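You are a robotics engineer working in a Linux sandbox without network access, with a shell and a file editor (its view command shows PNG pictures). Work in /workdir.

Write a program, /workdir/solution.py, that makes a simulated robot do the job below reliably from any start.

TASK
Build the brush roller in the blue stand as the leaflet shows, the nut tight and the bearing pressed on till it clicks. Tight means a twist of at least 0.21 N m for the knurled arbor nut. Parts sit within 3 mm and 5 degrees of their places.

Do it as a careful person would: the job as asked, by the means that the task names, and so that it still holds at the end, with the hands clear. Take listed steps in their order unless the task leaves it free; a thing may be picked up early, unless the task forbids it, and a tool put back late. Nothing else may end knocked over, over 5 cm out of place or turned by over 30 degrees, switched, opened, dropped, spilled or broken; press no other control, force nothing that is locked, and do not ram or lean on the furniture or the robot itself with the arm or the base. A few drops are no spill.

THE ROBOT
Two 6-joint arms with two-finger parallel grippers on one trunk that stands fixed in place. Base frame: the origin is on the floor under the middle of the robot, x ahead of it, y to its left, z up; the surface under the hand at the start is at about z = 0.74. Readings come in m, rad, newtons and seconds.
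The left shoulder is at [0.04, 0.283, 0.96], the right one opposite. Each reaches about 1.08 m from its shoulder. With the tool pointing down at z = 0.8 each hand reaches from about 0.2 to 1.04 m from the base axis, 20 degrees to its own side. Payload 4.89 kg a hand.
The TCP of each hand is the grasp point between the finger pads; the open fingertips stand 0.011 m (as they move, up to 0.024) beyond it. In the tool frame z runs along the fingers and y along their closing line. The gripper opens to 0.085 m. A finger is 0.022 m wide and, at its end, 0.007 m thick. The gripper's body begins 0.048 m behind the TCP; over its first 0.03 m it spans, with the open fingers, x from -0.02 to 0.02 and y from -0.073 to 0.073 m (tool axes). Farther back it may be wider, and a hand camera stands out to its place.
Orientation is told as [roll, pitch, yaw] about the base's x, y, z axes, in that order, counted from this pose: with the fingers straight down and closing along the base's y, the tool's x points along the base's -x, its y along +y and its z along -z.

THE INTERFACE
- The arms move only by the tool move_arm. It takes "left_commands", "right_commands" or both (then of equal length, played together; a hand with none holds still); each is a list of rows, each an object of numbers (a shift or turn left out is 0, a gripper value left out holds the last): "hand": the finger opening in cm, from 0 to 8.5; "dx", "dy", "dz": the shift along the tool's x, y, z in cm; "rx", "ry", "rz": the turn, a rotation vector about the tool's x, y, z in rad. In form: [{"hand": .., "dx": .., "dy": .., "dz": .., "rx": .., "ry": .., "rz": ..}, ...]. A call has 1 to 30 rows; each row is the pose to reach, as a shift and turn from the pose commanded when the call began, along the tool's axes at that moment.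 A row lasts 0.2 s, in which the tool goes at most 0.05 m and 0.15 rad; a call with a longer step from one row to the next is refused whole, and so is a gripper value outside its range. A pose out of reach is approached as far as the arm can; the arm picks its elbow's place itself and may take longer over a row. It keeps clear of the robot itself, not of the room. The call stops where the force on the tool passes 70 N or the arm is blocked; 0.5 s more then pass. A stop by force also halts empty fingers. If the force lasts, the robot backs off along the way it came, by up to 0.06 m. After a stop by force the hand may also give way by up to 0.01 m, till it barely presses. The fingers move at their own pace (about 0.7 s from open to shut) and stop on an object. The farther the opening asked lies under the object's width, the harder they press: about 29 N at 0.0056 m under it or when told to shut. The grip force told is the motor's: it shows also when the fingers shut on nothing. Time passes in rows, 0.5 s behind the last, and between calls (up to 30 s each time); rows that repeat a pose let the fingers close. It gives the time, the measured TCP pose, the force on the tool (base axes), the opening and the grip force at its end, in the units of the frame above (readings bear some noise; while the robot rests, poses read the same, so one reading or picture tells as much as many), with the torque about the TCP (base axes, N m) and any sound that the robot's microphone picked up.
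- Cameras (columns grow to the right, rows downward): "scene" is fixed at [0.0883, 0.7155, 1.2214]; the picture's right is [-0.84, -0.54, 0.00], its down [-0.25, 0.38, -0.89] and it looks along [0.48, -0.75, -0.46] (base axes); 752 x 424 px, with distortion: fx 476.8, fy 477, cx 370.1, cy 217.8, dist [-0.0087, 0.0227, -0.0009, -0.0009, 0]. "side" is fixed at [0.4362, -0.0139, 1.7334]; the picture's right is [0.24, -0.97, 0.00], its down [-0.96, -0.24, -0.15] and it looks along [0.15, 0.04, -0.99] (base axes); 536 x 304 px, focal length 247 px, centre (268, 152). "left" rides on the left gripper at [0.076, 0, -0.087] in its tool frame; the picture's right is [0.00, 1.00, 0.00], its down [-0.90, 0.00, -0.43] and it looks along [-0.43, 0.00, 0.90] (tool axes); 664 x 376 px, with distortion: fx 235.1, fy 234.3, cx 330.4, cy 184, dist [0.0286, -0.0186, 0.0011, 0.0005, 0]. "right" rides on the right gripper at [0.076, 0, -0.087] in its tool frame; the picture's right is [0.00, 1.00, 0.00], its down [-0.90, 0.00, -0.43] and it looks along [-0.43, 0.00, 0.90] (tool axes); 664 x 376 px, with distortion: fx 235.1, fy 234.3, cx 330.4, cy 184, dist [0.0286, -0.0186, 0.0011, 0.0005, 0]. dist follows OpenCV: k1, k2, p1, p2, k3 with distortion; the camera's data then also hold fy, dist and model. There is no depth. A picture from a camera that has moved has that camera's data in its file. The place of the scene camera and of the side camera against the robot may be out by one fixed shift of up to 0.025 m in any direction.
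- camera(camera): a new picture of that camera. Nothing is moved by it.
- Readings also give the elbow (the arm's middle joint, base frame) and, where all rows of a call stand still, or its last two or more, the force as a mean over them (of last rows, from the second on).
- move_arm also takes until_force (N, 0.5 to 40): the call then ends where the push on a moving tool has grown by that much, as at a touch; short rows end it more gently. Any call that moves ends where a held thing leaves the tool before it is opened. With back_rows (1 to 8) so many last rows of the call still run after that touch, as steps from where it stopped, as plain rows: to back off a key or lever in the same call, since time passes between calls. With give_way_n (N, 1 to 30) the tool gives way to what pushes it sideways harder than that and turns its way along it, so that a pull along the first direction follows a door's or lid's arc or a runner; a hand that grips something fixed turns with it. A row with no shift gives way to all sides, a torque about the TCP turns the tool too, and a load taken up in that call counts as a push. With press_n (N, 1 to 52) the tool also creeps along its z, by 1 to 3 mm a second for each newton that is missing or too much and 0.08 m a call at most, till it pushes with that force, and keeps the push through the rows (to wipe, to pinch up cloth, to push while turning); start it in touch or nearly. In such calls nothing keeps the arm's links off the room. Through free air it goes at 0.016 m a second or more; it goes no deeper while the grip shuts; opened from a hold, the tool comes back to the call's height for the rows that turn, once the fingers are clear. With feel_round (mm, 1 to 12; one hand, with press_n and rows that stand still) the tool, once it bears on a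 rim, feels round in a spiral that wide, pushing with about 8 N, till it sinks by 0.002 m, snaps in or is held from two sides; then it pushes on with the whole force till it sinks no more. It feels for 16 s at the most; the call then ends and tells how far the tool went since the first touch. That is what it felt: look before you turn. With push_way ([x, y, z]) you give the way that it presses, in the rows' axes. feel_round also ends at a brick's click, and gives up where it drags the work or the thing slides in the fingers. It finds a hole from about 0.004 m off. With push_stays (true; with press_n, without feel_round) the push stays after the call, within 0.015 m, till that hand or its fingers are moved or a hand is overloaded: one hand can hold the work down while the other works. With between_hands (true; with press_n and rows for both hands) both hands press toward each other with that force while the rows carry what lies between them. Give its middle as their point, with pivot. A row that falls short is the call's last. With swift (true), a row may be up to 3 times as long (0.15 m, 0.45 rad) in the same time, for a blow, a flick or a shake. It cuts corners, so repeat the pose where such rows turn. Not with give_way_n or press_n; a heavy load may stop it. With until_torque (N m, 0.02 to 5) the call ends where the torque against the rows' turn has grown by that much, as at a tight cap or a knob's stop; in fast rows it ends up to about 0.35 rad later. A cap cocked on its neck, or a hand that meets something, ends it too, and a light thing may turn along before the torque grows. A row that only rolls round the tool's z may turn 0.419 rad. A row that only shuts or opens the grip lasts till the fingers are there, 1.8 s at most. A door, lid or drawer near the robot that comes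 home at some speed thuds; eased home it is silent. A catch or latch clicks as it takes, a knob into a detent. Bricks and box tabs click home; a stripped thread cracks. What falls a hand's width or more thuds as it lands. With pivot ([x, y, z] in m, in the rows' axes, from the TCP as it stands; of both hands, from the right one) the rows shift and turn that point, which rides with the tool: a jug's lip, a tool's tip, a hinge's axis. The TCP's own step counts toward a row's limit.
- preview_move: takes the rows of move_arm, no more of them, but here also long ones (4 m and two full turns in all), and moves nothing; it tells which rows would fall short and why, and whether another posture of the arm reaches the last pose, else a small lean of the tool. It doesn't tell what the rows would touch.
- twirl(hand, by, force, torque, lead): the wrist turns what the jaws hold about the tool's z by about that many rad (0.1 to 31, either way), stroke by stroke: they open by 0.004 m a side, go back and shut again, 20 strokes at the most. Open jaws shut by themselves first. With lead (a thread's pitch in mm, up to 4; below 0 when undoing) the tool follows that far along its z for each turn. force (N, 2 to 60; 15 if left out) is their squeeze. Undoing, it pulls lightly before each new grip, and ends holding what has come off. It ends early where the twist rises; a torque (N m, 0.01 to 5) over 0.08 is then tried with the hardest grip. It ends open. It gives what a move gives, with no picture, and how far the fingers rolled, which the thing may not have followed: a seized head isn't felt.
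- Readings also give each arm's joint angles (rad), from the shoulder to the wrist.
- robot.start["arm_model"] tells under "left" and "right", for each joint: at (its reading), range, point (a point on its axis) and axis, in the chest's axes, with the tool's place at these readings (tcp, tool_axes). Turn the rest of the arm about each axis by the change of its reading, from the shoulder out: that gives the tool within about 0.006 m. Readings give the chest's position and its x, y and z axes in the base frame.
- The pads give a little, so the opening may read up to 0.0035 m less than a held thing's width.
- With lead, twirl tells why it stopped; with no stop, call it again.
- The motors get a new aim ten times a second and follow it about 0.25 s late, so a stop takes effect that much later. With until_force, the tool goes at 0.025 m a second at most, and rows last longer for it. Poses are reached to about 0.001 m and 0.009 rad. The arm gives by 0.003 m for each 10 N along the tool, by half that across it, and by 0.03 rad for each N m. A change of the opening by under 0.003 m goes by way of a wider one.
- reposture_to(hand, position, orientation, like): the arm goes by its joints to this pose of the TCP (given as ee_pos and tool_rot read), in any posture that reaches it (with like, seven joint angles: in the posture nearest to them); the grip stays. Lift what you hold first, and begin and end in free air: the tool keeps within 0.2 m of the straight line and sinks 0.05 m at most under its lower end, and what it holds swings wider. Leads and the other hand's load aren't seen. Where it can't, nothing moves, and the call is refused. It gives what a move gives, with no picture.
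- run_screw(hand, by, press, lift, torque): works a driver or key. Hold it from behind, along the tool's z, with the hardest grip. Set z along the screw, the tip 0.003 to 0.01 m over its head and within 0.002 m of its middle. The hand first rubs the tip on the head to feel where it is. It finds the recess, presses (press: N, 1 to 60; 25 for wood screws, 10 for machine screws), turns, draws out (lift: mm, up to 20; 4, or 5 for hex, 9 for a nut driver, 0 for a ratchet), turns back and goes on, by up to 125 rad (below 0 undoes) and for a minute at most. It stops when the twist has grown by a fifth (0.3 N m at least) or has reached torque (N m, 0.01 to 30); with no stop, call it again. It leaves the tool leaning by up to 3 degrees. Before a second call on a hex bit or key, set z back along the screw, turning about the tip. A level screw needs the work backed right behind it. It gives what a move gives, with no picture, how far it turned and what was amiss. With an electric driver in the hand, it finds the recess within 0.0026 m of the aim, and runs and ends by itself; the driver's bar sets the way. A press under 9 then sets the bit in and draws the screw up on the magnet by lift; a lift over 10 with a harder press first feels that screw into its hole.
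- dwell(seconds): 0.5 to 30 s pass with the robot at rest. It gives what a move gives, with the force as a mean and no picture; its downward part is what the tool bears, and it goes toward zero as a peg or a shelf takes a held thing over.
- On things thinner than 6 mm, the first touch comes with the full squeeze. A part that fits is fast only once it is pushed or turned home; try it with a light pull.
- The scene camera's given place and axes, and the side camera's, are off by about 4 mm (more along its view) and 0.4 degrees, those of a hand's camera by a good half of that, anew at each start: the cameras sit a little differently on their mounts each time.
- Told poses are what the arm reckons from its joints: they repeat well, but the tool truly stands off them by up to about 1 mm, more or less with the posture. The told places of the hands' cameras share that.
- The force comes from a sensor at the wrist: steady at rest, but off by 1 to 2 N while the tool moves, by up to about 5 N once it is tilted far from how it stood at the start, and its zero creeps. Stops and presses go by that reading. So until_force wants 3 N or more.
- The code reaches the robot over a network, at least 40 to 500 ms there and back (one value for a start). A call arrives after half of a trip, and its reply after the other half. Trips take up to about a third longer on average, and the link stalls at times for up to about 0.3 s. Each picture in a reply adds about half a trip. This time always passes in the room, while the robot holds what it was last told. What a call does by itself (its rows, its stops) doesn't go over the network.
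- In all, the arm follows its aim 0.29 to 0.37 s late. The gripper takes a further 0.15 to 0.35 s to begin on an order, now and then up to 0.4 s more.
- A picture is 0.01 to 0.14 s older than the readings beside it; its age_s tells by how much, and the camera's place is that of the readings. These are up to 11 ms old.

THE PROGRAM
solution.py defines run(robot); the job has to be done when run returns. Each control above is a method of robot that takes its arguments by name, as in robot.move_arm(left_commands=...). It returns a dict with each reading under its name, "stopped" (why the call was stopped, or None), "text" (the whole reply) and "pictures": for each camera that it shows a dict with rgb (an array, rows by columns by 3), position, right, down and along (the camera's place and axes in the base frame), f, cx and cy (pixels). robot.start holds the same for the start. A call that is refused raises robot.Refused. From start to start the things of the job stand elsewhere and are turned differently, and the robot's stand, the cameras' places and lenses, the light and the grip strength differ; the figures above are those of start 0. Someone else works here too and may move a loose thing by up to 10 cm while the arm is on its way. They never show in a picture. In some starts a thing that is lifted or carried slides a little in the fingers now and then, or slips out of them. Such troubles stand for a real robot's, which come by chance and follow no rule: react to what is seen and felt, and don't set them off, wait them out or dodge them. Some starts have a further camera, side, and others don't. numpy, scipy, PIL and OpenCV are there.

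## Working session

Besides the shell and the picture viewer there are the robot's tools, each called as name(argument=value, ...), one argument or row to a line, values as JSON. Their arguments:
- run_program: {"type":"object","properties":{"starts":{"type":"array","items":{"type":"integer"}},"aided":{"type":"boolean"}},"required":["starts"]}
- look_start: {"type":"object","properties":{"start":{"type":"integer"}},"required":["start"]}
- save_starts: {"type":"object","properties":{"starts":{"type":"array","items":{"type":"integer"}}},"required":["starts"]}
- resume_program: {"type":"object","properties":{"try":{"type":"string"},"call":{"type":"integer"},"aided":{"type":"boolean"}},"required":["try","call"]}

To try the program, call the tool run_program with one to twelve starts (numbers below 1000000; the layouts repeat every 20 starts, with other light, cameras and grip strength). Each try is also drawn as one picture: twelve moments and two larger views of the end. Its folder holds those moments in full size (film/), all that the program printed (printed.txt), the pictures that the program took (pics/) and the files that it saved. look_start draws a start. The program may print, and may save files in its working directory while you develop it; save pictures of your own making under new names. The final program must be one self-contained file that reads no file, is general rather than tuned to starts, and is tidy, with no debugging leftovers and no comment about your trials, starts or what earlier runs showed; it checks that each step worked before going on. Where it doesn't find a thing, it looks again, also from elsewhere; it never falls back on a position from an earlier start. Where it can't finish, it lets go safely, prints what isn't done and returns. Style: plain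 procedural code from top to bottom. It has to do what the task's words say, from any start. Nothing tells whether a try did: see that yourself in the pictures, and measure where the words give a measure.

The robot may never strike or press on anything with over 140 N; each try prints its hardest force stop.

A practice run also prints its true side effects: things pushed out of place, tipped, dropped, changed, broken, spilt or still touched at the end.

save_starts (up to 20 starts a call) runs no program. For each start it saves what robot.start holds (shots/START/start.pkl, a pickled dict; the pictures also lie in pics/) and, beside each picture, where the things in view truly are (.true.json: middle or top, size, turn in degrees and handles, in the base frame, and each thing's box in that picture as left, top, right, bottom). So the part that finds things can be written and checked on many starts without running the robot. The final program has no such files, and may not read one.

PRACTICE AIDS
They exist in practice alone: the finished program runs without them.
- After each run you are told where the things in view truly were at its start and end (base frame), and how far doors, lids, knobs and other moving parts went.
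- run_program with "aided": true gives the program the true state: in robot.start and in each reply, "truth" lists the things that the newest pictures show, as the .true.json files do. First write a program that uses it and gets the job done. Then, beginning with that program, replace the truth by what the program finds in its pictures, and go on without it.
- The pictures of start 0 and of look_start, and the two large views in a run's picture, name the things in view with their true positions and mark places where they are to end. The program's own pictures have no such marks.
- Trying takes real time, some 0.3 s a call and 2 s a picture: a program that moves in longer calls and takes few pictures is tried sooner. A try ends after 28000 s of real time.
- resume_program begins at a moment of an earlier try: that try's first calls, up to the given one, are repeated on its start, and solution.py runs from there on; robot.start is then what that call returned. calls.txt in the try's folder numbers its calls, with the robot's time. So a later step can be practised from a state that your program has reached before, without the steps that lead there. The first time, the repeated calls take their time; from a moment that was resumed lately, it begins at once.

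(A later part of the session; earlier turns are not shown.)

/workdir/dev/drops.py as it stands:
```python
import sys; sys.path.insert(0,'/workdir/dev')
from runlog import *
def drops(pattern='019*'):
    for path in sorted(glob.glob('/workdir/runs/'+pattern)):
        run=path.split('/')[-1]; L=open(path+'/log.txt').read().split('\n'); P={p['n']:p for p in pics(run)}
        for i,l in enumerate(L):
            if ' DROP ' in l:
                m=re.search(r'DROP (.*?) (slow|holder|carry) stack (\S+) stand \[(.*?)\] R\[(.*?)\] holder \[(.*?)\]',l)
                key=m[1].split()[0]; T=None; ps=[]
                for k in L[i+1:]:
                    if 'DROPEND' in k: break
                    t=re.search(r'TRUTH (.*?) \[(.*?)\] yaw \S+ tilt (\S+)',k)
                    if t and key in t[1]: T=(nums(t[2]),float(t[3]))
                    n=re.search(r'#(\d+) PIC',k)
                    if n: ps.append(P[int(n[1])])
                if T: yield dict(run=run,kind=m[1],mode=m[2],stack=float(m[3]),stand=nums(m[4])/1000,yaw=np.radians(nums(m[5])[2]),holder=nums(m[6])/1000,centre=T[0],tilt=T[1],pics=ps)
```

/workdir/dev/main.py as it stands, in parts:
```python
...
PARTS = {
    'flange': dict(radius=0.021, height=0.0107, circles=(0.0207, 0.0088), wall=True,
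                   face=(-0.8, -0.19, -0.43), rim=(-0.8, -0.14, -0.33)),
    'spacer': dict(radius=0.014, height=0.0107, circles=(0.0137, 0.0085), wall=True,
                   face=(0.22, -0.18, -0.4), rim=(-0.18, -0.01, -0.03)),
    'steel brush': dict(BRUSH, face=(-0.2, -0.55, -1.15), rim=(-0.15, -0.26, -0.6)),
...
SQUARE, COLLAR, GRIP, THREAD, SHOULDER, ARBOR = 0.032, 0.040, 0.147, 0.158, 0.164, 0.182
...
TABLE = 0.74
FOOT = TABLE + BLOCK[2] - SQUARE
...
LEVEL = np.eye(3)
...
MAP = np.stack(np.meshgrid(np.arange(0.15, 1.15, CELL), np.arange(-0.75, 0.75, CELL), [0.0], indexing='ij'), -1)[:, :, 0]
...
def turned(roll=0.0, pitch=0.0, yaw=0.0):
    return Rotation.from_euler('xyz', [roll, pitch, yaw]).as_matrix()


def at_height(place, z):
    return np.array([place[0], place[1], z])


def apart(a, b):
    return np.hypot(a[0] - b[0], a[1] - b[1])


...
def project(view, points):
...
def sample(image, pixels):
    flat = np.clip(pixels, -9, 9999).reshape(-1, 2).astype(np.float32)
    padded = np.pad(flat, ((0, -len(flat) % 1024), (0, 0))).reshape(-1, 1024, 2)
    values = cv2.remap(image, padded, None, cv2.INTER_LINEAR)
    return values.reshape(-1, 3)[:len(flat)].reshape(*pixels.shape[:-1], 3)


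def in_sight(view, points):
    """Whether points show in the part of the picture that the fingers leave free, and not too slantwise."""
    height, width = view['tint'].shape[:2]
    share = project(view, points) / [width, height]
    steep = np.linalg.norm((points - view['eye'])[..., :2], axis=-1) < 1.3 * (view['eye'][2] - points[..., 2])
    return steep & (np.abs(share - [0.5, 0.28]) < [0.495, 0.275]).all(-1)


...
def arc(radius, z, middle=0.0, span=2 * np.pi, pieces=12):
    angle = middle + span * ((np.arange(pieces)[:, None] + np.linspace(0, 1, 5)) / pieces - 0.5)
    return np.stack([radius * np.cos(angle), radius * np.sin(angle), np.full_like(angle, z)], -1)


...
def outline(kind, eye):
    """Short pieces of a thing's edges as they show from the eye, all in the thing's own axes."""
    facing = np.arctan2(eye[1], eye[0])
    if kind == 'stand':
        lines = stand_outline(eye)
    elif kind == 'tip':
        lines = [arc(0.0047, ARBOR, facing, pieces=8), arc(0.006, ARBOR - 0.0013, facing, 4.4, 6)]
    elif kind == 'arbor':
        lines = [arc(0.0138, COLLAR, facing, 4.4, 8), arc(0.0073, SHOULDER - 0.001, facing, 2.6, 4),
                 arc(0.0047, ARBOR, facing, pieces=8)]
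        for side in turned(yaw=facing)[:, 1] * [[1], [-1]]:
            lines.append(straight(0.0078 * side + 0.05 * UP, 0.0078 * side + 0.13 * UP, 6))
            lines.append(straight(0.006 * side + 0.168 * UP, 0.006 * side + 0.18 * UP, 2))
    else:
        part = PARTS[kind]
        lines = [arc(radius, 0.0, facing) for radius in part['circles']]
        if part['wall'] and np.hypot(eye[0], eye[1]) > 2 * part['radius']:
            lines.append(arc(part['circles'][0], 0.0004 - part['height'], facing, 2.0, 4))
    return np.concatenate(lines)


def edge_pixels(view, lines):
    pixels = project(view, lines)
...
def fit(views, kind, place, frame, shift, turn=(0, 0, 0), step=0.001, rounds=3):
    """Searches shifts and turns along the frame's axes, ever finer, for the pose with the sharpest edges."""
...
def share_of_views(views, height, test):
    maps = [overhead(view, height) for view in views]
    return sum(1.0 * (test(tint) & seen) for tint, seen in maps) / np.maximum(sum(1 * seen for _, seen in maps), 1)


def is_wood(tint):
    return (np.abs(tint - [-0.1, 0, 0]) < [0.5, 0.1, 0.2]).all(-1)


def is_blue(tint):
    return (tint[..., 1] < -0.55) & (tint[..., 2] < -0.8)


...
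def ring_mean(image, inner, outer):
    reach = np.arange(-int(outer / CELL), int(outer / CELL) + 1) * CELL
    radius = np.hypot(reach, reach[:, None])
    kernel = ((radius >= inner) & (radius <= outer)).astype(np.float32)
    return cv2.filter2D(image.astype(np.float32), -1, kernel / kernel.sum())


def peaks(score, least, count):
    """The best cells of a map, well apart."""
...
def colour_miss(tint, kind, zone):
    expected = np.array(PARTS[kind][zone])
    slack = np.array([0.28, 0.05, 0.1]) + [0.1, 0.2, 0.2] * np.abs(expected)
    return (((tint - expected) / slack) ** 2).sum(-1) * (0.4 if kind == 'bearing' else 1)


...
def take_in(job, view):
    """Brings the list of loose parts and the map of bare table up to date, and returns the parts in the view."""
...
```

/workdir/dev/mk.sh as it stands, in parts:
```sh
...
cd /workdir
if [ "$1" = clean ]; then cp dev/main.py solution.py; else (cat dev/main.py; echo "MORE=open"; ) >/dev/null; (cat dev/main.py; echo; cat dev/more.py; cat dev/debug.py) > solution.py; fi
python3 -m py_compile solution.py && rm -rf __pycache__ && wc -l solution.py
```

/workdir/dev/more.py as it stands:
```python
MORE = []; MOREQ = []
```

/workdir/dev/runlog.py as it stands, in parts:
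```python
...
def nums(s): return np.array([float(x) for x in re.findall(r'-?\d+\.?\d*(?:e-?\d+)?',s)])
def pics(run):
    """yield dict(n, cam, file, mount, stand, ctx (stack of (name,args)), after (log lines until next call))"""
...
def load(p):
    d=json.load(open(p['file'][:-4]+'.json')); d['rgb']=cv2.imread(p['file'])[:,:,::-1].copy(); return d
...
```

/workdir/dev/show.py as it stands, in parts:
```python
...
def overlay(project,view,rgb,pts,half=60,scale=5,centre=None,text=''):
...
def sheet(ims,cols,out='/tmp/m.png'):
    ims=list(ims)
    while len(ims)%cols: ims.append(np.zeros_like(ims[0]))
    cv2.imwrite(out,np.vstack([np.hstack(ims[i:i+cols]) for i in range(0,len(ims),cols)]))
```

View /tmp/m.png

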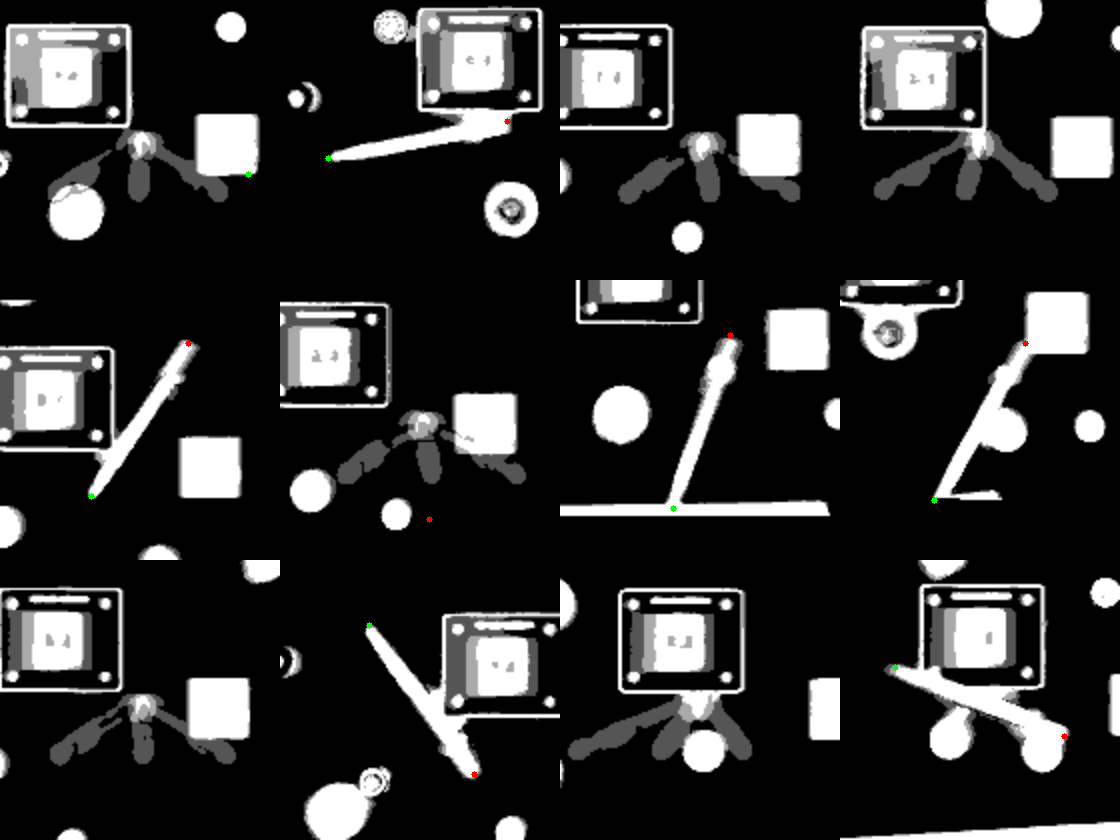

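```bash
cd /workdir && python3 - <<'EOF'
s=open('dev/main.py').read()
old=s[s.index("        part = PARTS[kind]\n        lines = [arc(radius, 0.0, facing)"):s.index("    return np.concatenate(lines)\n\n\ndef edge_pixels")]
new='''        part = PARTS[kind]
        near, far = (0.0, 0.0004 - part['height']) if eye[2] > 0 else (-part['height'], -0.0004)
        lines = [arc(radius, near, facing) for radius in part['circles']]
        if part['wall'] and np.hypot(eye[0], eye[1]) > 2 * part['radius']:
            lines.append(arc(part['circles'][0], far, facing, 2.0, 4))
'''
s=s.replace(old,new); open('dev/main.py','w').write(s)
EOF
cat > dev/t_odd.py <<'EOF'
import sys,time; sys.path.insert(0,'/workdir/dev')
from drops import *; from show import *
from main import *
np.set_printoptions(precision=1,suppress=True,linewidth=200)
def is_backdrop(tint): return is_wood(tint) | is_blue(tint)
def hidden(job, view, place):
    sight = np.linspace(place, view['eye'], 60)
    return ((np.hypot(*(sight - job['stand'][0])[:, :2].T) < 0.03) & (sight[:, 2] < FOOT + ARBOR)).any()
def face_miss(views, kind, place, frame):
    part=PARTS[kind]; out=[]
    for view in views:
        eye=frame.T@(view['eye']-place); 
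        if abs(eye[2])<0.5*np.linalg.norm(eye): continue
        pts=place+arc(0.0112,0.0 if eye[2]>0 else -part['height'])@frame.T
        t=sample(view['tint'],project(view,pts)); t[...,0]=part['face'][0]+0.4*(t[...,0]-part['face'][0])
        out.append(np.minimum(colour_miss(t,kind,'face'),20).mean())
    return np.mean(out) if out else 20
def pose_of(views, kind, spot):
    out=[]; h=PARTS[kind]['height']
    for tilt, count, span in ((0,1,2),(0.4,6,2),(0.8,10,2),(np.pi/2,8,1)):
        for yaw in np.arange(count)*span*np.pi/count:
            frame=turned(pitch=tilt,yaw=yaw)
            p,f,s=fit(views,kind,at_height(spot,TABLE+0.017)+h/2*frame[:,2],frame,(0.012,0.012,0.012),step=0.002,rounds=1)
            out.append((s,p,f))
    out.sort(key=lambda o:-o[0]); res=[]
    for s,p,f in out[:4]:
        p,f,s=fit(views,kind,p,f,(0.002,0.002,0.002),(0.24,0.24,0),step=0.002,rounds=2)
        res.append((s,p,f,face_miss(views,kind,p,f)))
    return max(res,key=lambda o:o[0]-0.1*o[3])
def candidates(job, kind, views):
    odd = 1 - share_of_views(views, 0.012, is_backdrop)
    odd *= share_of_views(views, 0.012, lambda t: True)
    stand,frame=job['stand']
    for x,y,r in [(*stand[:2],0.034),(*job['holder'][:2],0.028)]+[(*p['place'][:2],PARTS[p['kind']]['radius']+0.003) for p in job['parts']]:
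        odd *= np.hypot(MAP[...,0]-x,MAP[...,1]-y)>r
    R=PARTS[kind]['radius']
    score=ring_mean(odd,0,R)-0.7*ring_mean(odd,R+0.006,R+0.02)
    return [(MAP[c],score[c]) for c in peaks(score,0.15,12)]
if __name__=='__main__':
  ims=[]
  for d in drops():
    c=d['centre']; kind=d['kind']; odd=min(d['tilt'],180-d['tilt'])>3 or c[2]-TABLE>PARTS[kind]['height']/2+0.002
    if not(odd and c[2]>0.7): continue
    V=[view(p) for p in d['pics']]
    job=dict(stand=(d['stand'],turned(yaw=d['yaw'])),holder=d['holder'],stack=d['stack'],parts=[],bare=np.zeros(MAP.shape[:2],bool))
    for v in V: take_in(job,v)
    flat=[p for p in job['parts'] if p['kind']==kind and apart(p['place'],c)<0.02]
    job['parts']=[p for p in job['parts'] if all(p is not q for q in flat)]
    C=candidates(job,kind,V); t=time.time(); line=[]
    for k,(spot,sc) in enumerate(C[:6]+[x for x in C[6:] if apart(x[0],c)<0.02]):
        spot=at_height(spot,TABLE+0.012)
        vs=[v for v in V if in_sight(v,spot+arc(0.015,0)).all() and not hidden(job,v,spot)]
        if not vs: line.append('-'); continue
        s,p,f,m=pose_of(vs,kind,spot); mid=p-f[:,2]*PARTS[kind]['height']/2
        true=apart(spot,c)<0.02
        line.append(('*%d %s t%.0f '%(k,(mid-c)*1000,np.degrees(np.arccos(abs(f[2,2])))) if true else '')+'%.2f:%.1f/%.0f/%d'%(sc,s,m,len(vs)))
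        if true: ims.append(overlay(project,vs[0],load([q for q,v in zip(d['pics'],V) if v is vs[0]][0])['rgb'],p+outline(kind,f.T@(vs[0]['eye']-p))@f.T,half=32,scale=4,text=d['run'][-2:]+kind))
    print(d['run'][-2:],kind,'t%d'%d['tilt'],'FLAT' if flat else '',' | '.join(line),'%.0fs'%(time.time()-t),flush=True)
  sheet(ims,5)
EOF
python3 dev/t_odd.py
```

```text
80 spacer t0  *0 [-1.   1.   1.2] t5 0.81:5.6/1/2 | - | - | - | - | 0.53:3.5/20/3 10s
81 spacer t38  *0 [ 0.6 -0.4 -0.8] t39 0.89:5.8/0/3 | 0.85:5.4/20/1 | - | - | 0.72:6.4/20/1 | - 10s
81 spacer t15 FLAT *0 [-0.3  1.5 -0.2] t15 0.91:5.3/0/2 | 0.81:6.3/20/1 | - | 0.71:6.5/20/1 | - | 0.70:4.2/7/2 12s
82 bearing t0  0.92:6.3/16/1 | - | 0.75:5.9/20/1 | *3 [-0.5  2.8 -4.6] t9 0.74:5.3/6/1 | 0.72:6.0/20/1 | 0.68:5.2/20/1 18s
84 spacer t90  0.82:7.3/20/1 | 0.74:7.5/20/1 | 0.68:6.9/20/1 | - | - | - | *6 [ 3.6 -2.   5.8] t51 0.65:3.7/2/4 15s
84 nylon brush t90  0.80:8.5/20/1 | 0.47:8.5/20/1 | 0.42:7.4/20/1 | - | - | - 6s
90 spacer t12 FLAT *0 [ 0.3 -0.6 -1.1] t8 0.93:4.8/0/2 | - | - | 0.69:5.3/20/2 | - | - 8s
92 spacer t90  - | - | 0.51:3.8/1/3 | 0.45:3.7/20/3 | - | 0.43:3.3/20/3 20s
92 spacer t0  - | *1 [-0.3  1.1  0.3] t2 0.75:5.8/0/4 | - | - | 0.62:5.3/20/2 | 0.60:6.5/20/2 17s
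92 brass brush t5 FLAT *0 [-0.2 -0.3  1.4] t5 0.84:7.3/0/3 | - | 0.48:7.3/0/3 | - | 0.38:6.7/0/3 | 0.37:7.3/0/3 22s
92 nylon brush t137 FLAT *0 [-7.2 -1.1  1.8] t14 0.83:5.0/0/1 | 0.70:6.5/20/1 | 0.51:7.0/20/1 | - | 0.49:8.3/20/1 | 0.48:8.3/20/1 9s
94 spacer t0  *0 [-1.4 -1.3  2. ] t5 0.74:6.6/0/2 | 0.51:3.4/1/3 | 0.50:3.5/20/3 | 0.48:3.9/20/3 | 0.41:6.1/20/2 | 0.39:4.0/20/4 38s
94 nut t150 FLAT 0.61:5.7/20/1 | 0.38:4.4/20/2 | 0.38:3.6/7/2 | 0.37:3.9/20/3 | 0.34:3.5/20/3 | 0.33:4.0/20/4 | *6 [-0.5  0.3  0.8] t21 0.25:7.1/1/3 39s
96 brass brush t44 FLAT *0 [-0.4 -0.1  1.2] t37 0.73:6.9/1/2 | 0.72:7.3/20/1 | 0.57:6.2/0/1 | 0.57:7.4/20/1 | 0.55:8.3/20/1 | 0.55:5.8/2/1 13s
96 nut t174 FLAT 0.83:7.9/20/1 | 0.82:5.8/20/1 | - | 0.77:5.4/20/1 | 0.75:6.6/20/1 | 0.75:8.1/20/1 11s
```

View /tmp/m.png

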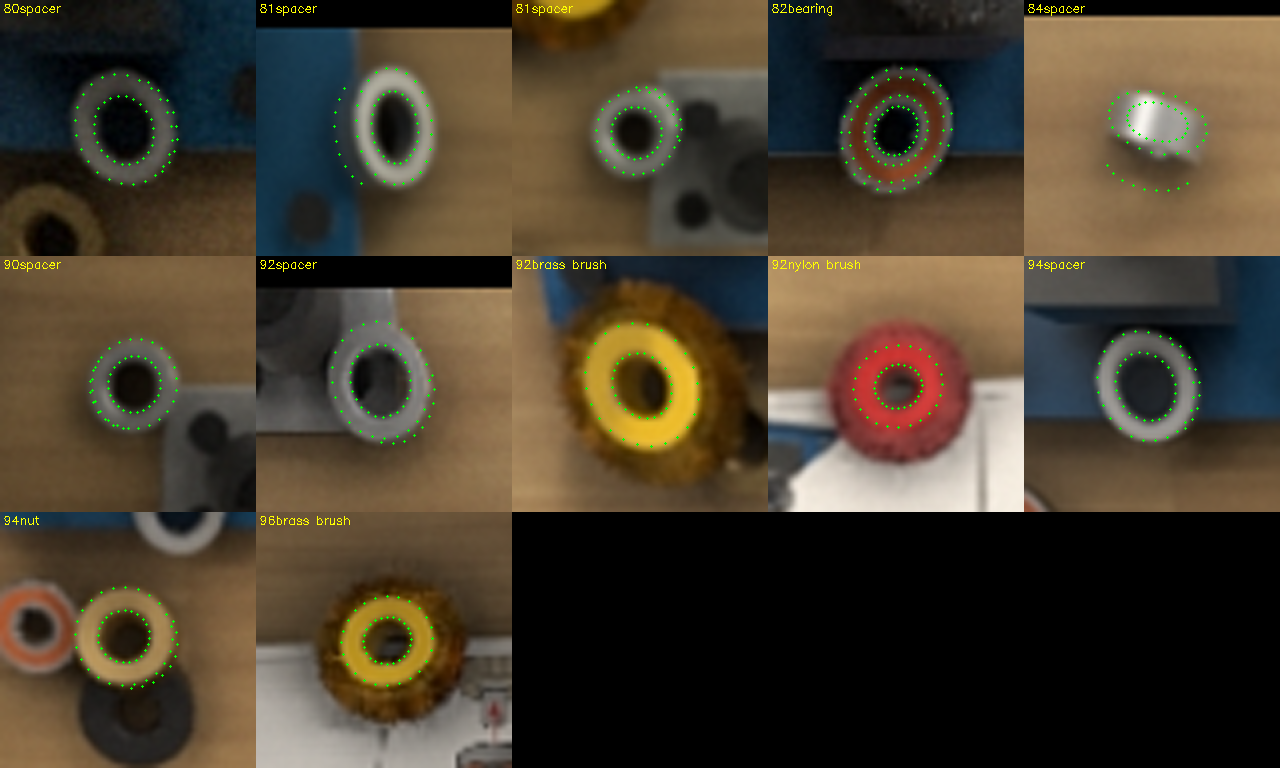

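```bash
cd /workdir && cat > /tmp/t.py <<'EOF'
import sys; sys.path.insert(0,'/workdir/dev')
from runlog import *
from main import *
np.set_printoptions(precision=2,suppress=True,linewidth=200)
def is_backdrop(t): return is_wood(t)|is_blue(t)
def ev(v,place):
    p,_,s=fit([v],'arbor',place,LEVEL,(0.016,0.016,0),rounds=2)
    t=fit([v],'tip',p,LEVEL,(0.001,0.001,0),rounds=1)[2]
    return s,t
T=[];F=[]
for run in sorted(glob.glob('/workdir/runs/01[5679]*')):
    run=run.split('/')[-1]; nf=0
    for p in pics(run):
        if not p['ctx']: continue
        c=p['ctx'][-1]
        if c.startswith('confirm_arbor') and not any(x.startswith('grip_arbor') for x in p['ctx']):
            T.append(ev(view(p),nums(c)[:3]/1000))
        elif c.startswith('fetch') and nf<4 and run[:3] in('017','015'):
            v=view(p); nf+=1
            F.append(ev(v,at_height(v['eye']+[0.07,0,0],0.748)))
T=np.array(T);F=np.array(F)
print('true',len(T),np.sort(T[:,0])[:10],np.sort(T[:,1])[:10]); print('false',len(F),np.sort(F[:,0])[-12:],np.sort(F[:,1])[-12:])
print(np.sort(T.min(1))[:8],np.sort(F.min(1))[-8:])
EOF
python3 /tmp/t.py; grep -h "find_holders" runs/01[5679]*/log.txt | awk '{print NF}' | sort | uniq -c; grep -h -A0 "confirm_arbor -> None" runs/01[5679]*/log.txt | wc -l
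```

```text
true 44 [2.92 2.95 3.01 3.02 3.12 3.14 3.21 3.23 3.26 3.35] [2.99 3.38 3.42 3.43 3.44 3.49 3.57 3.61 3.63 3.69]
false 76 [3.02 3.03 3.04 3.14 3.15 3.15 3.16 3.27 3.3  3.38 3.39 3.56] [3.46 3.6  3.92 4.08 4.09 4.12 4.39 4.41 4.69 4.78 5.24 5.29]
[2.92 2.95 2.99 3.02 3.12 3.14 3.21 3.23] [2.63 2.74 2.77 2.99 3.02 3.04 3.15 3.3 ]
     16 16
     23 17
      5 18
      1 23
0
```

```bash
cd /workdir; ls -la . dev; cat dev/mk.sh; sed -n 1,330p dev/main.py
```

```text
.:
total 76
drwxr-xr-x  7 agent agent  4096 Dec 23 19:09 .
drwxr-xr-x 22 root  root   4096 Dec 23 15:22 ..
drwxr-xr-x  2 agent agent  4096 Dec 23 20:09 dev
drwxr-xr-x  2 agent agent  4096 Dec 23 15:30 pics
drwxr-xr-x 65 agent agent  4096 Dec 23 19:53 runs
drwxr-xr-x 42 agent agent  4096 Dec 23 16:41 shots
-rw-r--r--  1 agent agent 47501 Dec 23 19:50 solution.py
drwxr-xr-x  3 agent agent  4096 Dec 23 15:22 start0

dev:
total 276
drwxr-xr-x 2 agent agent  4096 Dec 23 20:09 .
drwxr-xr-x 7 agent agent  4096 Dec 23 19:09 ..
-rw-r--r-- 1 agent agent  2737 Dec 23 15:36 base.py
-rw-r--r-- 1 agent agent   911 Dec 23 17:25 data.py
-rw-r--r-- 1 agent agent  3355 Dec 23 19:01 debug.py
-rw-r--r-- 1 agent agent  1010 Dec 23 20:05 drops.py
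-rw-r--r-- 1 agent agent  1786 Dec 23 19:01 exp_drop.py
-rw-r--r-- 1 agent agent   976 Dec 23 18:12 exp_nut.py
-rw-r--r-- 1 agent agent  1682 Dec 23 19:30 exp_nut2.py
-rw-r--r-- 1 agent agent  2705 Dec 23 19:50 exp_rings.py
-rw-r--r-- 1 agent agent  1212 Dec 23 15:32 geo.py
-rw-r--r-- 1 agent agent 41624 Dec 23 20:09 main.py
-rwxr-xr-x 1 agent agent   287 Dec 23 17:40 mk.sh
-rw-r--r-- 1 agent agent   706 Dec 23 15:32 mont.py
-rw-r--r-- 1 agent agent    22 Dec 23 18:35 more.py
-rw-r--r-- 1 agent agent  1429 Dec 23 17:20 mounts.pkl
-rw-r--r-- 1 agent agent  1648 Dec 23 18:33 runlog.py
-rw-r--r-- 1 agent agent   857 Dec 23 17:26 show.py
-rw-r--r-- 1 agent agent   817 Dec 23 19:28 summ.py
-rw-r--r-- 1 agent agent   605 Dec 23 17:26 t_arb.py
-rw-r--r-- 1 agent agent  2221 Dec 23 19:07 t_arbor.py
-rw-r--r-- 1 agent agent  3161 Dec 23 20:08 t_arbor2.py
-rw-r--r-- 1 agent agent  2509 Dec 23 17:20 t_cal.py
-rw-r--r-- 1 agent agent   768 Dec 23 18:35 t_close.py
-rw-r--r-- 1 agent agent   876 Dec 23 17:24 t_crops.py
-rw-r--r-- 1 agent agent  2248 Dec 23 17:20 t_dims.py
-rw-r--r-- 1 agent agent  1294 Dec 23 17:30 t_find.py
-rw-r--r-- 1 agent agent  1407 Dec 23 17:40 t_find2.py
-rw-r--r-- 1 agent agent  1005 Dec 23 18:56 t_hand.py
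-rw-r--r-- 1 agent agent  3532 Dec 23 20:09 t_odd.py
-rw-r--r-- 1 agent agent   512 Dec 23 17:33 t_reach.py
-rw-r--r-- 1 agent agent  1251 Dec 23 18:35 t_seat.py
-rw-r--r-- 1 agent agent  1101 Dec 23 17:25 t_stats.py
-rw-r--r-- 1 agent agent  5866 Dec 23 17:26 v0.py
-rw-r--r-- 1 agent agent 11469 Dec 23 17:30 v1.py
-rw-r--r-- 1 agent agent 40266 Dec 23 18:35 v2.py
-rw-r--r-- 1 agent agent 41419 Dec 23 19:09 v3.py
#!/bin/bash
cd /workdir
if [ "$1" = clean ]; then cp dev/main.py solution.py; else (cat dev/main.py; echo "MORE=open"; ) >/dev/null; (cat dev/main.py; echo; cat dev/more.py; cat dev/debug.py) > solution.py; fi
python3 -m py_compile solution.py && rm -rf __pycache__ && wc -l solution.py
"""Builds the brush roller: arbor into the stand, rings on in the leaflet's order, nut tight, bearing clicked on.

Things are found with the hand cameras: by their colour against the wooden table first, then by fitting their edges.
Lengths are in m. A ring's place is the middle of its top face, the arbor's the middle of its foot.
"""
import re

import cv2
import numpy as np
from scipy.optimize import least_squares
from scipy.spatial.transform import Rotation

ORDER = ('flange', 'steel brush', 'spacer', 'brass brush', 'spacer', 'nylon brush', 'flange', 'nut', 'bearing')

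# Sizes, the radii of the circles seen on top, and the colours of face and rim against the wood (see TINT).
BRUSH = dict(radius=0.0275, height=0.021, circles=(0.016, 0.0085), wall=False)
PARTS = {
    'flange': dict(radius=0.021, height=0.0107, circles=(0.0207, 0.0088), wall=True,
                   face=(-0.8, -0.19, -0.43), rim=(-0.8, -0.14, -0.33)),
    'spacer': dict(radius=0.014, height=0.0107, circles=(0.0137, 0.0085), wall=True,
                   face=(0.22, -0.18, -0.4), rim=(-0.18, -0.01, -0.03)),
    'steel brush': dict(BRUSH, face=(-0.2, -0.55, -1.15), rim=(-0.15, -0.26, -0.6)),
    'brass brush': dict(BRUSH, face=(0.02, 0.01, 1.0), rim=(-0.76, 0.11, 1.33)),
    'nylon brush': dict(BRUSH, face=(-0.4, 0.95, 0.2), rim=(-0.85, 0.8, 0.16)),
    'nut': dict(radius=0.0165, height=0.014, circles=(0.0163, 0.0087), wall=True,
                face=(-0.1, -0.03, 0.06), rim=(-0.35, 0.03, 0.13)),
    'bearing': dict(radius=0.016, height=0.010, circles=(0.0158, 0.0135, 0.009, 0.0062), wall=False,
                    face=(0.05, 0.21, 0.03), rim=(-0.2, -0.01, -0.07)),
}
# The stand's plate, block and socket: half length, half width, height.
PLATE, BLOCK, SOCKET = (0.0498, 0.060, 0.0125), (0.0262, 0.0262, 0.050), (0.0079, 0.0079, 0.050)
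# Heights on the arbor over its foot.
SQUARE, COLLAR, GRIP, THREAD, SHOULDER, ARBOR = 0.032, 0.040, 0.147, 0.158, 0.164, 0.182
LEAD = 0.002
HOLDER = 0.008
TIGHT = 0.21

TABLE = 0.74
FOOT = TABLE + BLOCK[2] - SQUARE
TRAVEL = FOOT + ARBOR + 0.045
PALM = 0.046
UP = np.array([0.0, 0.0, 1.0])
LEVEL = np.eye(3)
DOWN = np.diag([-1.0, 1.0, -1.0])
CELL = 0.002
MAP = np.stack(np.meshgrid(np.arange(0.15, 1.15, CELL), np.arange(-0.75, 0.75, CELL), [0.0], indexing='ij'), -1)[:, :, 0]
# Log RGB to brightness, redness and yellowness.
TINT = np.array([[1 / 3, 1 / 3, 1 / 3], [1, -1, 0], [0.5, 0.5, -1]], np.float32)
# Where the hands look from, round by round: x, y, z and forward tilt.
LOOKOUTS = (
    ((0.50, -0.22, 1.06, 0.0), (0.74, -0.20, 1.06, 0.2), (0.50, 0.28, 1.06, 0.0), (0.74, 0.28, 1.06, 0.2)),
    ((0.62, -0.38, 1.0, 0.0), (0.76, -0.05, 1.0, 0.2), (0.52, -0.03, 1.0, 0.0),
     (0.52, 0.15, 1.0, 0.0), (0.78, 0.15, 1.0, 0.2), (0.66, 0.44, 1.0, 0.0)),
    ((0.36, -0.25, 1.02, 0.0), (0.80, -0.35, 1.02, 0.3), (0.64, -0.12, 1.02, 0.0),
     (0.64, 0.10, 1.02, 0.0), (0.80, 0.40, 1.02, 0.3), (0.36, 0.25, 1.02, 0.0)),
)


# ---------------------------------------------------------------- pictures

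def turned(roll=0.0, pitch=0.0, yaw=0.0):
    return Rotation.from_euler('xyz', [roll, pitch, yaw]).as_matrix()


def at_height(place, z):
    return np.array([place[0], place[1], z])


def apart(a, b):
    return np.hypot(a[0] - b[0], a[1] - b[1])


def against_wood(rgb):
    """Each pixel's tint less that of the bare table round it, which takes out the light and the colour cast."""
    tint = np.log(rgb + 4) @ TINT.T
    woody = (np.abs(tint[..., 1] - 0.23) < 0.15) & (np.abs(tint[..., 2] - 0.5) < 0.25)
    woody[int(0.55 * len(rgb)):] = False
    usual = np.median(tint[woody] if woody.any() else tint[0], 0)
    weight = (np.abs(tint - usual) < [0.7, 0.07, 0.13]).all(-1).astype(np.float32)[..., None] + 1e-4
    nearby = cv2.GaussianBlur(weight * np.where(weight > 1, tint, usual), (0, 0), 22)
    return tint - nearby / cv2.GaussianBlur(weight, (0, 0), 22)[..., None]


def remount(view, mount):
    """The view with its camera shifted and turned on its mount."""
    axes = Rotation.from_rotvec(mount[3:]).as_matrix() @ view['told axes']
    return dict(view, axes=axes, eye=view['told eye'] + mount[:3] @ view['told axes'])


def make_view(picture, mount):
    rgb = cv2.GaussianBlur(picture['rgb'].astype(np.float32), (0, 0), 0.6)
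    view = {'tint': against_wood(rgb),
            'across': cv2.Scharr(rgb, cv2.CV_32F, 1, 0) / 32,
            'downward': cv2.Scharr(rgb, cv2.CV_32F, 0, 1) / 32,
            'told eye': np.array(picture['position'], float),
            'told axes': np.array([picture['right'], picture['down'], picture['along']], float),
            'focal': np.array([picture['f'], picture.get('fy', picture['f'])]),
            'centre': np.array([picture['cx'], picture['cy']]) - 1.0,
            'dist': picture.get('dist', np.zeros(5))}
    return remount(view, mount)


def project(view, points):
    local = (points - view['eye']) @ view['axes'].T
    depth = np.maximum(local[..., 2], 1e-3)
    x, y = local[..., 0] / depth, local[..., 1] / depth
    k1, k2, p1, p2, k3 = view['dist']
    r2 = np.minimum(x * x + y * y, 3.0)
    gain = 1 + r2 * (k1 + r2 * (k2 + r2 * k3))
    bent = np.stack([x * gain + 2 * p1 * x * y + p2 * (r2 + 2 * x * x),
                     y * gain + 2 * p2 * x * y + p1 * (r2 + 2 * y * y)], -1)
    return bent * view['focal'] + view['centre']


def sample(image, pixels):
    flat = np.clip(pixels, -9, 9999).reshape(-1, 2).astype(np.float32)
    padded = np.pad(flat, ((0, -len(flat) % 1024), (0, 0))).reshape(-1, 1024, 2)
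    values = cv2.remap(image, padded, None, cv2.INTER_LINEAR)
    return values.reshape(-1, 3)[:len(flat)].reshape(*pixels.shape[:-1], 3)


def in_sight(view, points):
    """Whether points show in the part of the picture that the fingers leave free, and not too slantwise."""
    height, width = view['tint'].shape[:2]
    share = project(view, points) / [width, height]
    steep = np.linalg.norm((points - view['eye'])[..., :2], axis=-1) < 1.3 * (view['eye'][2] - points[..., 2])
    return steep & (np.abs(share - [0.5, 0.28]) < [0.495, 0.275]).all(-1)


# ---------------------------------------------------------------- fitting edges

def arc(radius, z, middle=0.0, span=2 * np.pi, pieces=12):
    angle = middle + span * ((np.arange(pieces)[:, None] + np.linspace(0, 1, 5)) / pieces - 0.5)
    return np.stack([radius * np.cos(angle), radius * np.sin(angle), np.full_like(angle, z)], -1)


def straight(a, b, pieces):
    share = (np.arange(pieces)[:, None] + np.linspace(0, 1, 5)) / pieces
    return np.array(a) + share[..., None] * (np.array(b) - np.array(a))


def stand_outline(eye):
    lines = []
    for (x, y, top), pieces in ((PLATE, 8), (BLOCK, 5), (SOCKET, 2)):
        corners = np.array([[x, y], [-x, y], [-x, -y], [x, -y]])
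        for a, b in zip(corners, np.roll(corners, 1, 0)):
            z = 0.0 if top == PLATE[2] and (eye[:2] - (a + b) / 2) @ (a + b) > 0 else top
            side = straight([*(a + 0.05 * (b - a)), z], [*(b + 0.05 * (a - b)), z], pieces)
            sight = side[:, 2, None] + np.linspace(0, 1, 80)[:, None] * (eye - side[:, 2, None])
            hidden = (np.abs(sight) < np.add(BLOCK, 0.004)).all(-1).any(-1)
            lines.append(side[~hidden | (top == BLOCK[2])])
    return lines


def outline(kind, eye):
    """Short pieces of a thing's edges as they show from the eye, all in the thing's own axes."""
    facing = np.arctan2(eye[1], eye[0])
    if kind == 'stand':
        lines = stand_outline(eye)
    elif kind == 'tip':
        lines = [arc(0.0047, ARBOR, facing, pieces=8), arc(0.006, ARBOR - 0.0013, facing, 4.4, 6)]
    elif kind == 'arbor':
        lines = [arc(0.0138, COLLAR, facing, 4.4, 8), arc(0.0073, SHOULDER - 0.001, facing, 2.6, 4),
                 arc(0.0047, ARBOR, facing, pieces=8)]
        for side in turned(yaw=facing)[:, 1] * [[1], [-1]]:
            lines.append(straight(0.0078 * side + 0.05 * UP, 0.0078 * side + 0.13 * UP, 6))
            lines.append(straight(0.006 * side + 0.168 * UP, 0.006 * side + 0.18 * UP, 2))
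    else:
        part = PARTS[kind]
        near, far = (0.0, 0.0004 - part['height']) if eye[2] > 0 else (-part['height'], -0.0004)
        lines = [arc(radius, near, facing) for radius in part['circles']]
        if part['wall'] and np.hypot(eye[0], eye[1]) > 2 * part['radius']:
            lines.append(arc(part['circles'][0], far, facing, 2.0, 4))
    return np.concatenate(lines)


def edge_pixels(view, lines):
    pixels = project(view, lines)
    step = np.diff(pixels, axis=-2)
    normal = step[..., ::-1] * [1, -1] / (np.linalg.norm(step, axis=-1, keepdims=True) + 1e-9)
    return (pixels[..., 1:, :] + pixels[..., :-1, :]) / 2, normal


def contrast(view, middle, normal):
    change = sample(view['across'], middle) * normal[..., :1] + sample(view['downward'], middle) * normal[..., 1:]
    return np.linalg.norm(change.mean(-2), axis=-1)


def fit(views, kind, place, frame, shift, turn=(0, 0, 0), step=0.001, rounds=3):
    """Searches shifts and turns along the frame's axes, ever finer, for the pose with the sharpest edges."""
    outlines = [outline(kind, frame.T @ (view['eye'] - place)) for view in views]
    reach, best = np.array([*shift, *turn], float), np.zeros(6)
    steps = step * np.repeat([1.0, 8 if kind == 'arbor' else 25 if kind == 'stand' else 60], 3)
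    for _ in range(rounds):
        spans = [np.arange(-round(far / each), round(far / each) + 1) * each for far, each in zip(reach, steps)]
        trials = best + np.stack(np.meshgrid(*spans, indexing='ij'), -1).reshape(-1, 6)
        places, frames = place + trials[:, :3] @ frame.T, frame @ Rotation.from_rotvec(trials[:, 3:]).as_matrix()
        sharpness = np.zeros(len(trials))
        for view, lines in zip(views, outlines):
            for some in np.array_split(np.arange(len(trials)), len(trials) // 1000 + 1):
                points = lines.reshape(-1, 3) @ frames[some].transpose(0, 2, 1) + places[some, None]
                sharpness[some] += np.sqrt(contrast(view, *edge_pixels(view, points.reshape(-1, *lines.shape)))).mean(-1)
        k = sharpness.argmax()
        best, reach, steps = trials[k], steps * (reach > 0), steps / 3
    return places[k], frames[k], sharpness[k] / len(views)


def fit_mount(views, place, frame):
    """How the camera truly sits on its mount, and where the stand is, from views of the stand from two sides."""
    poses = [fit([view], 'stand', place, frame, (0.009, 0.009, 0), (0, 0, 0.025), rounds=2)[:2] for view in views]
    guess = np.array([0, 0, 0, 0, 0, 0, place[0], place[1], np.arctan2(frame[1, 0], frame[0, 0])])

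    def misses(guess, edges):
        all_misses = [0.6 * guess[:6] / np.repeat([0.002, 0.004], 3)]
        for view, points, found, normals in edges:
            points = at_height(guess[6:], TABLE) + points @ turned(yaw=guess[8]).T
            miss = ((project(remount(view, guess[:6]), points) - found) * normals).sum(1)
            all_misses.append(miss / (1 + (miss / 0.5) ** 2) ** 0.25)
        return np.concatenate(all_misses)

    for reach in (3.0, 2.0, 2.0, 1.5):
        edges, shifts = [], np.linspace(-reach, reach, 41)
        for view, (place, frame) in zip(views, poses):
            view = remount(view, guess[:6])
            lines = outline('stand', frame.T @ (view['eye'] - place))
            middle, normal = edge_pixels(view, place + lines @ frame.T)
            strength = contrast(view, middle + shifts[:, None, None, None] * normal, normal)
            best = strength.argmax(0)
            good = (best > 0) & (best < len(shifts) - 1) & (strength.max(0) > 1.5)
            found = middle.mean(1) + shifts[best, None] * normal.mean(1)
            edges.append((view, lines[good, 2], found[good], normal.mean(1)[good]))
        result = least_squares(misses, guess, x_scale=0.001, args=(edges,))
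        guess = result.x
        poses = [(at_height(guess[6:], TABLE), turned(yaw=guess[8]))] * len(views)
    return guess[:6], poses[0], np.median(np.abs(result.fun))


# ---------------------------------------------------------------- finding things

def overhead(view, height):
    """The picture laid on the map at this height over the table, and which of the map it covers."""
    points = MAP + (TABLE + height) * UP
    return sample(view['tint'], project(view, points)), in_sight(view, points)


def share_of_views(views, height, test):
    maps = [overhead(view, height) for view in views]
    return sum(1.0 * (test(tint) & seen) for tint, seen in maps) / np.maximum(sum(1 * seen for _, seen in maps), 1)


def is_wood(tint):
    return (np.abs(tint - [-0.1, 0, 0]) < [0.5, 0.1, 0.2]).all(-1)


def is_blue(tint):
    return (tint[..., 1] < -0.55) & (tint[..., 2] < -0.8)


def is_grey(tint):
    return (np.abs(tint[..., 1:] - [-0.2, -0.42]) < [0.16, 0.28]).all(-1)


def ring_mean(image, inner, outer):
    reach = np.arange(-int(outer / CELL), int(outer / CELL) + 1) * CELL
    radius = np.hypot(reach, reach[:, None])
    kernel = ((radius >= inner) & (radius <= outer)).astype(np.float32)
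    return cv2.filter2D(image.astype(np.float32), -1, kernel / kernel.sum())


def peaks(score, least, count):
    """The best cells of a map, well apart."""
    score, cells = score.copy(), []
    while len(cells) < count and score.max() > least:
        cells.append(np.unravel_index(score.argmax(), score.shape))
        score[np.linalg.norm(MAP - MAP[cells[-1]], axis=-1) < 0.025] = least
    return cells


def colour_miss(tint, kind, zone):
    expected = np.array(PARTS[kind][zone])
    slack = np.array([0.28, 0.05, 0.1]) + [0.1, 0.2, 0.2] * np.abs(expected)
    return (((tint - expected) / slack) ** 2).sum(-1) * (0.4 if kind == 'bearing' else 1)


def tints_round(view, place, radius, middle=0.0, span=2 * np.pi):
    """The tints along an arc; near the camera over a wider band, so that they blur as they do from afar."""
    band = 0.0042 * np.sqrt(max(0, 1 - (np.linalg.norm(view['eye'] - place) / 0.25) ** 2))
    points = [arc(radius + off, 0.0, middle, span).reshape(-1, 3) for off in np.linspace(-band, band, 7)]
    return sample(view['tint'], project(view, place + np.array(points))).mean(0)


def unlikeness(view, kind, place, sharpness):
    """How little the picture at this place looks like such a part: under 5 it passes for one."""
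    bore, face, rim = (tints_round(view, place, radius) for radius in (0.003, 0.0115, 0.0185))
    colours = colour_miss(face, kind, 'face').mean() + 0.5 * colour_miss(rim.mean(0), kind, 'rim')
    too_light = max(0, bore[:, 0].mean() + (1.0 if kind == 'nut' else 0.3))
    return colours + 15 * too_light + 5 * max(0, 4 - sharpness)


def find_parts(view):
    found = []
    for kind, part in PARTS.items():
        tint, seen = overhead(view, part['height'])
        crowded = 15 * np.maximum(0, 0.45 - ring_mean(is_wood(tint), 0.034, 0.042))
        miss = ring_mean(np.minimum(colour_miss(tint, kind, 'face'), 20), 0.010, 0.013) + crowded
        miss += 6 * np.maximum(ring_mean(tint[..., 0], 0, 0.005) + 1.3, 0) + 99 * (ring_mean(seen, 0, 0.02) < 0.99)
        for cell in peaks(-miss, -8, 6):
            place = at_height(MAP[cell], TABLE + part['height'])
            place, _, sharpness = fit([view], kind, place, LEVEL, (0.004, 0.004, 0), rounds=2)
            found.append(dict(kind=kind, place=place, miss=unlikeness(view, kind, place, sharpness) + crowded[cell]))
    kept = []
    for part in sorted(found, key=lambda part: part['miss']):
        if part['miss'] < 5 and all(apart(part['place'], other['place']) > 0.025 for other in kept):
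            kept.append(part)
    return kept


def steepest(views, place):
    """The view that shows this place best, or None."""
    showing = [view for view in views if in_sight(view, place + arc(0.025, 0.0)).all()]
    return min(showing, key=lambda view: apart(view['eye'], place), default=None)


def find_stand(views):
    blue, wood = share_of_views(views, PLATE[2], is_blue), share_of_views(views, PLATE[2], is_wood)
    score = np.minimum(ring_mean(blue, 0.036, 0.05), 0.7) + ring_mean(wood, 0.085, 0.1) - ring_mean(wood, 0, 0.055)
    for cell in peaks(score, 1.0, 2):
        place = at_height(MAP[cell], TABLE)
        view = steepest(views, place)
        if view:
```

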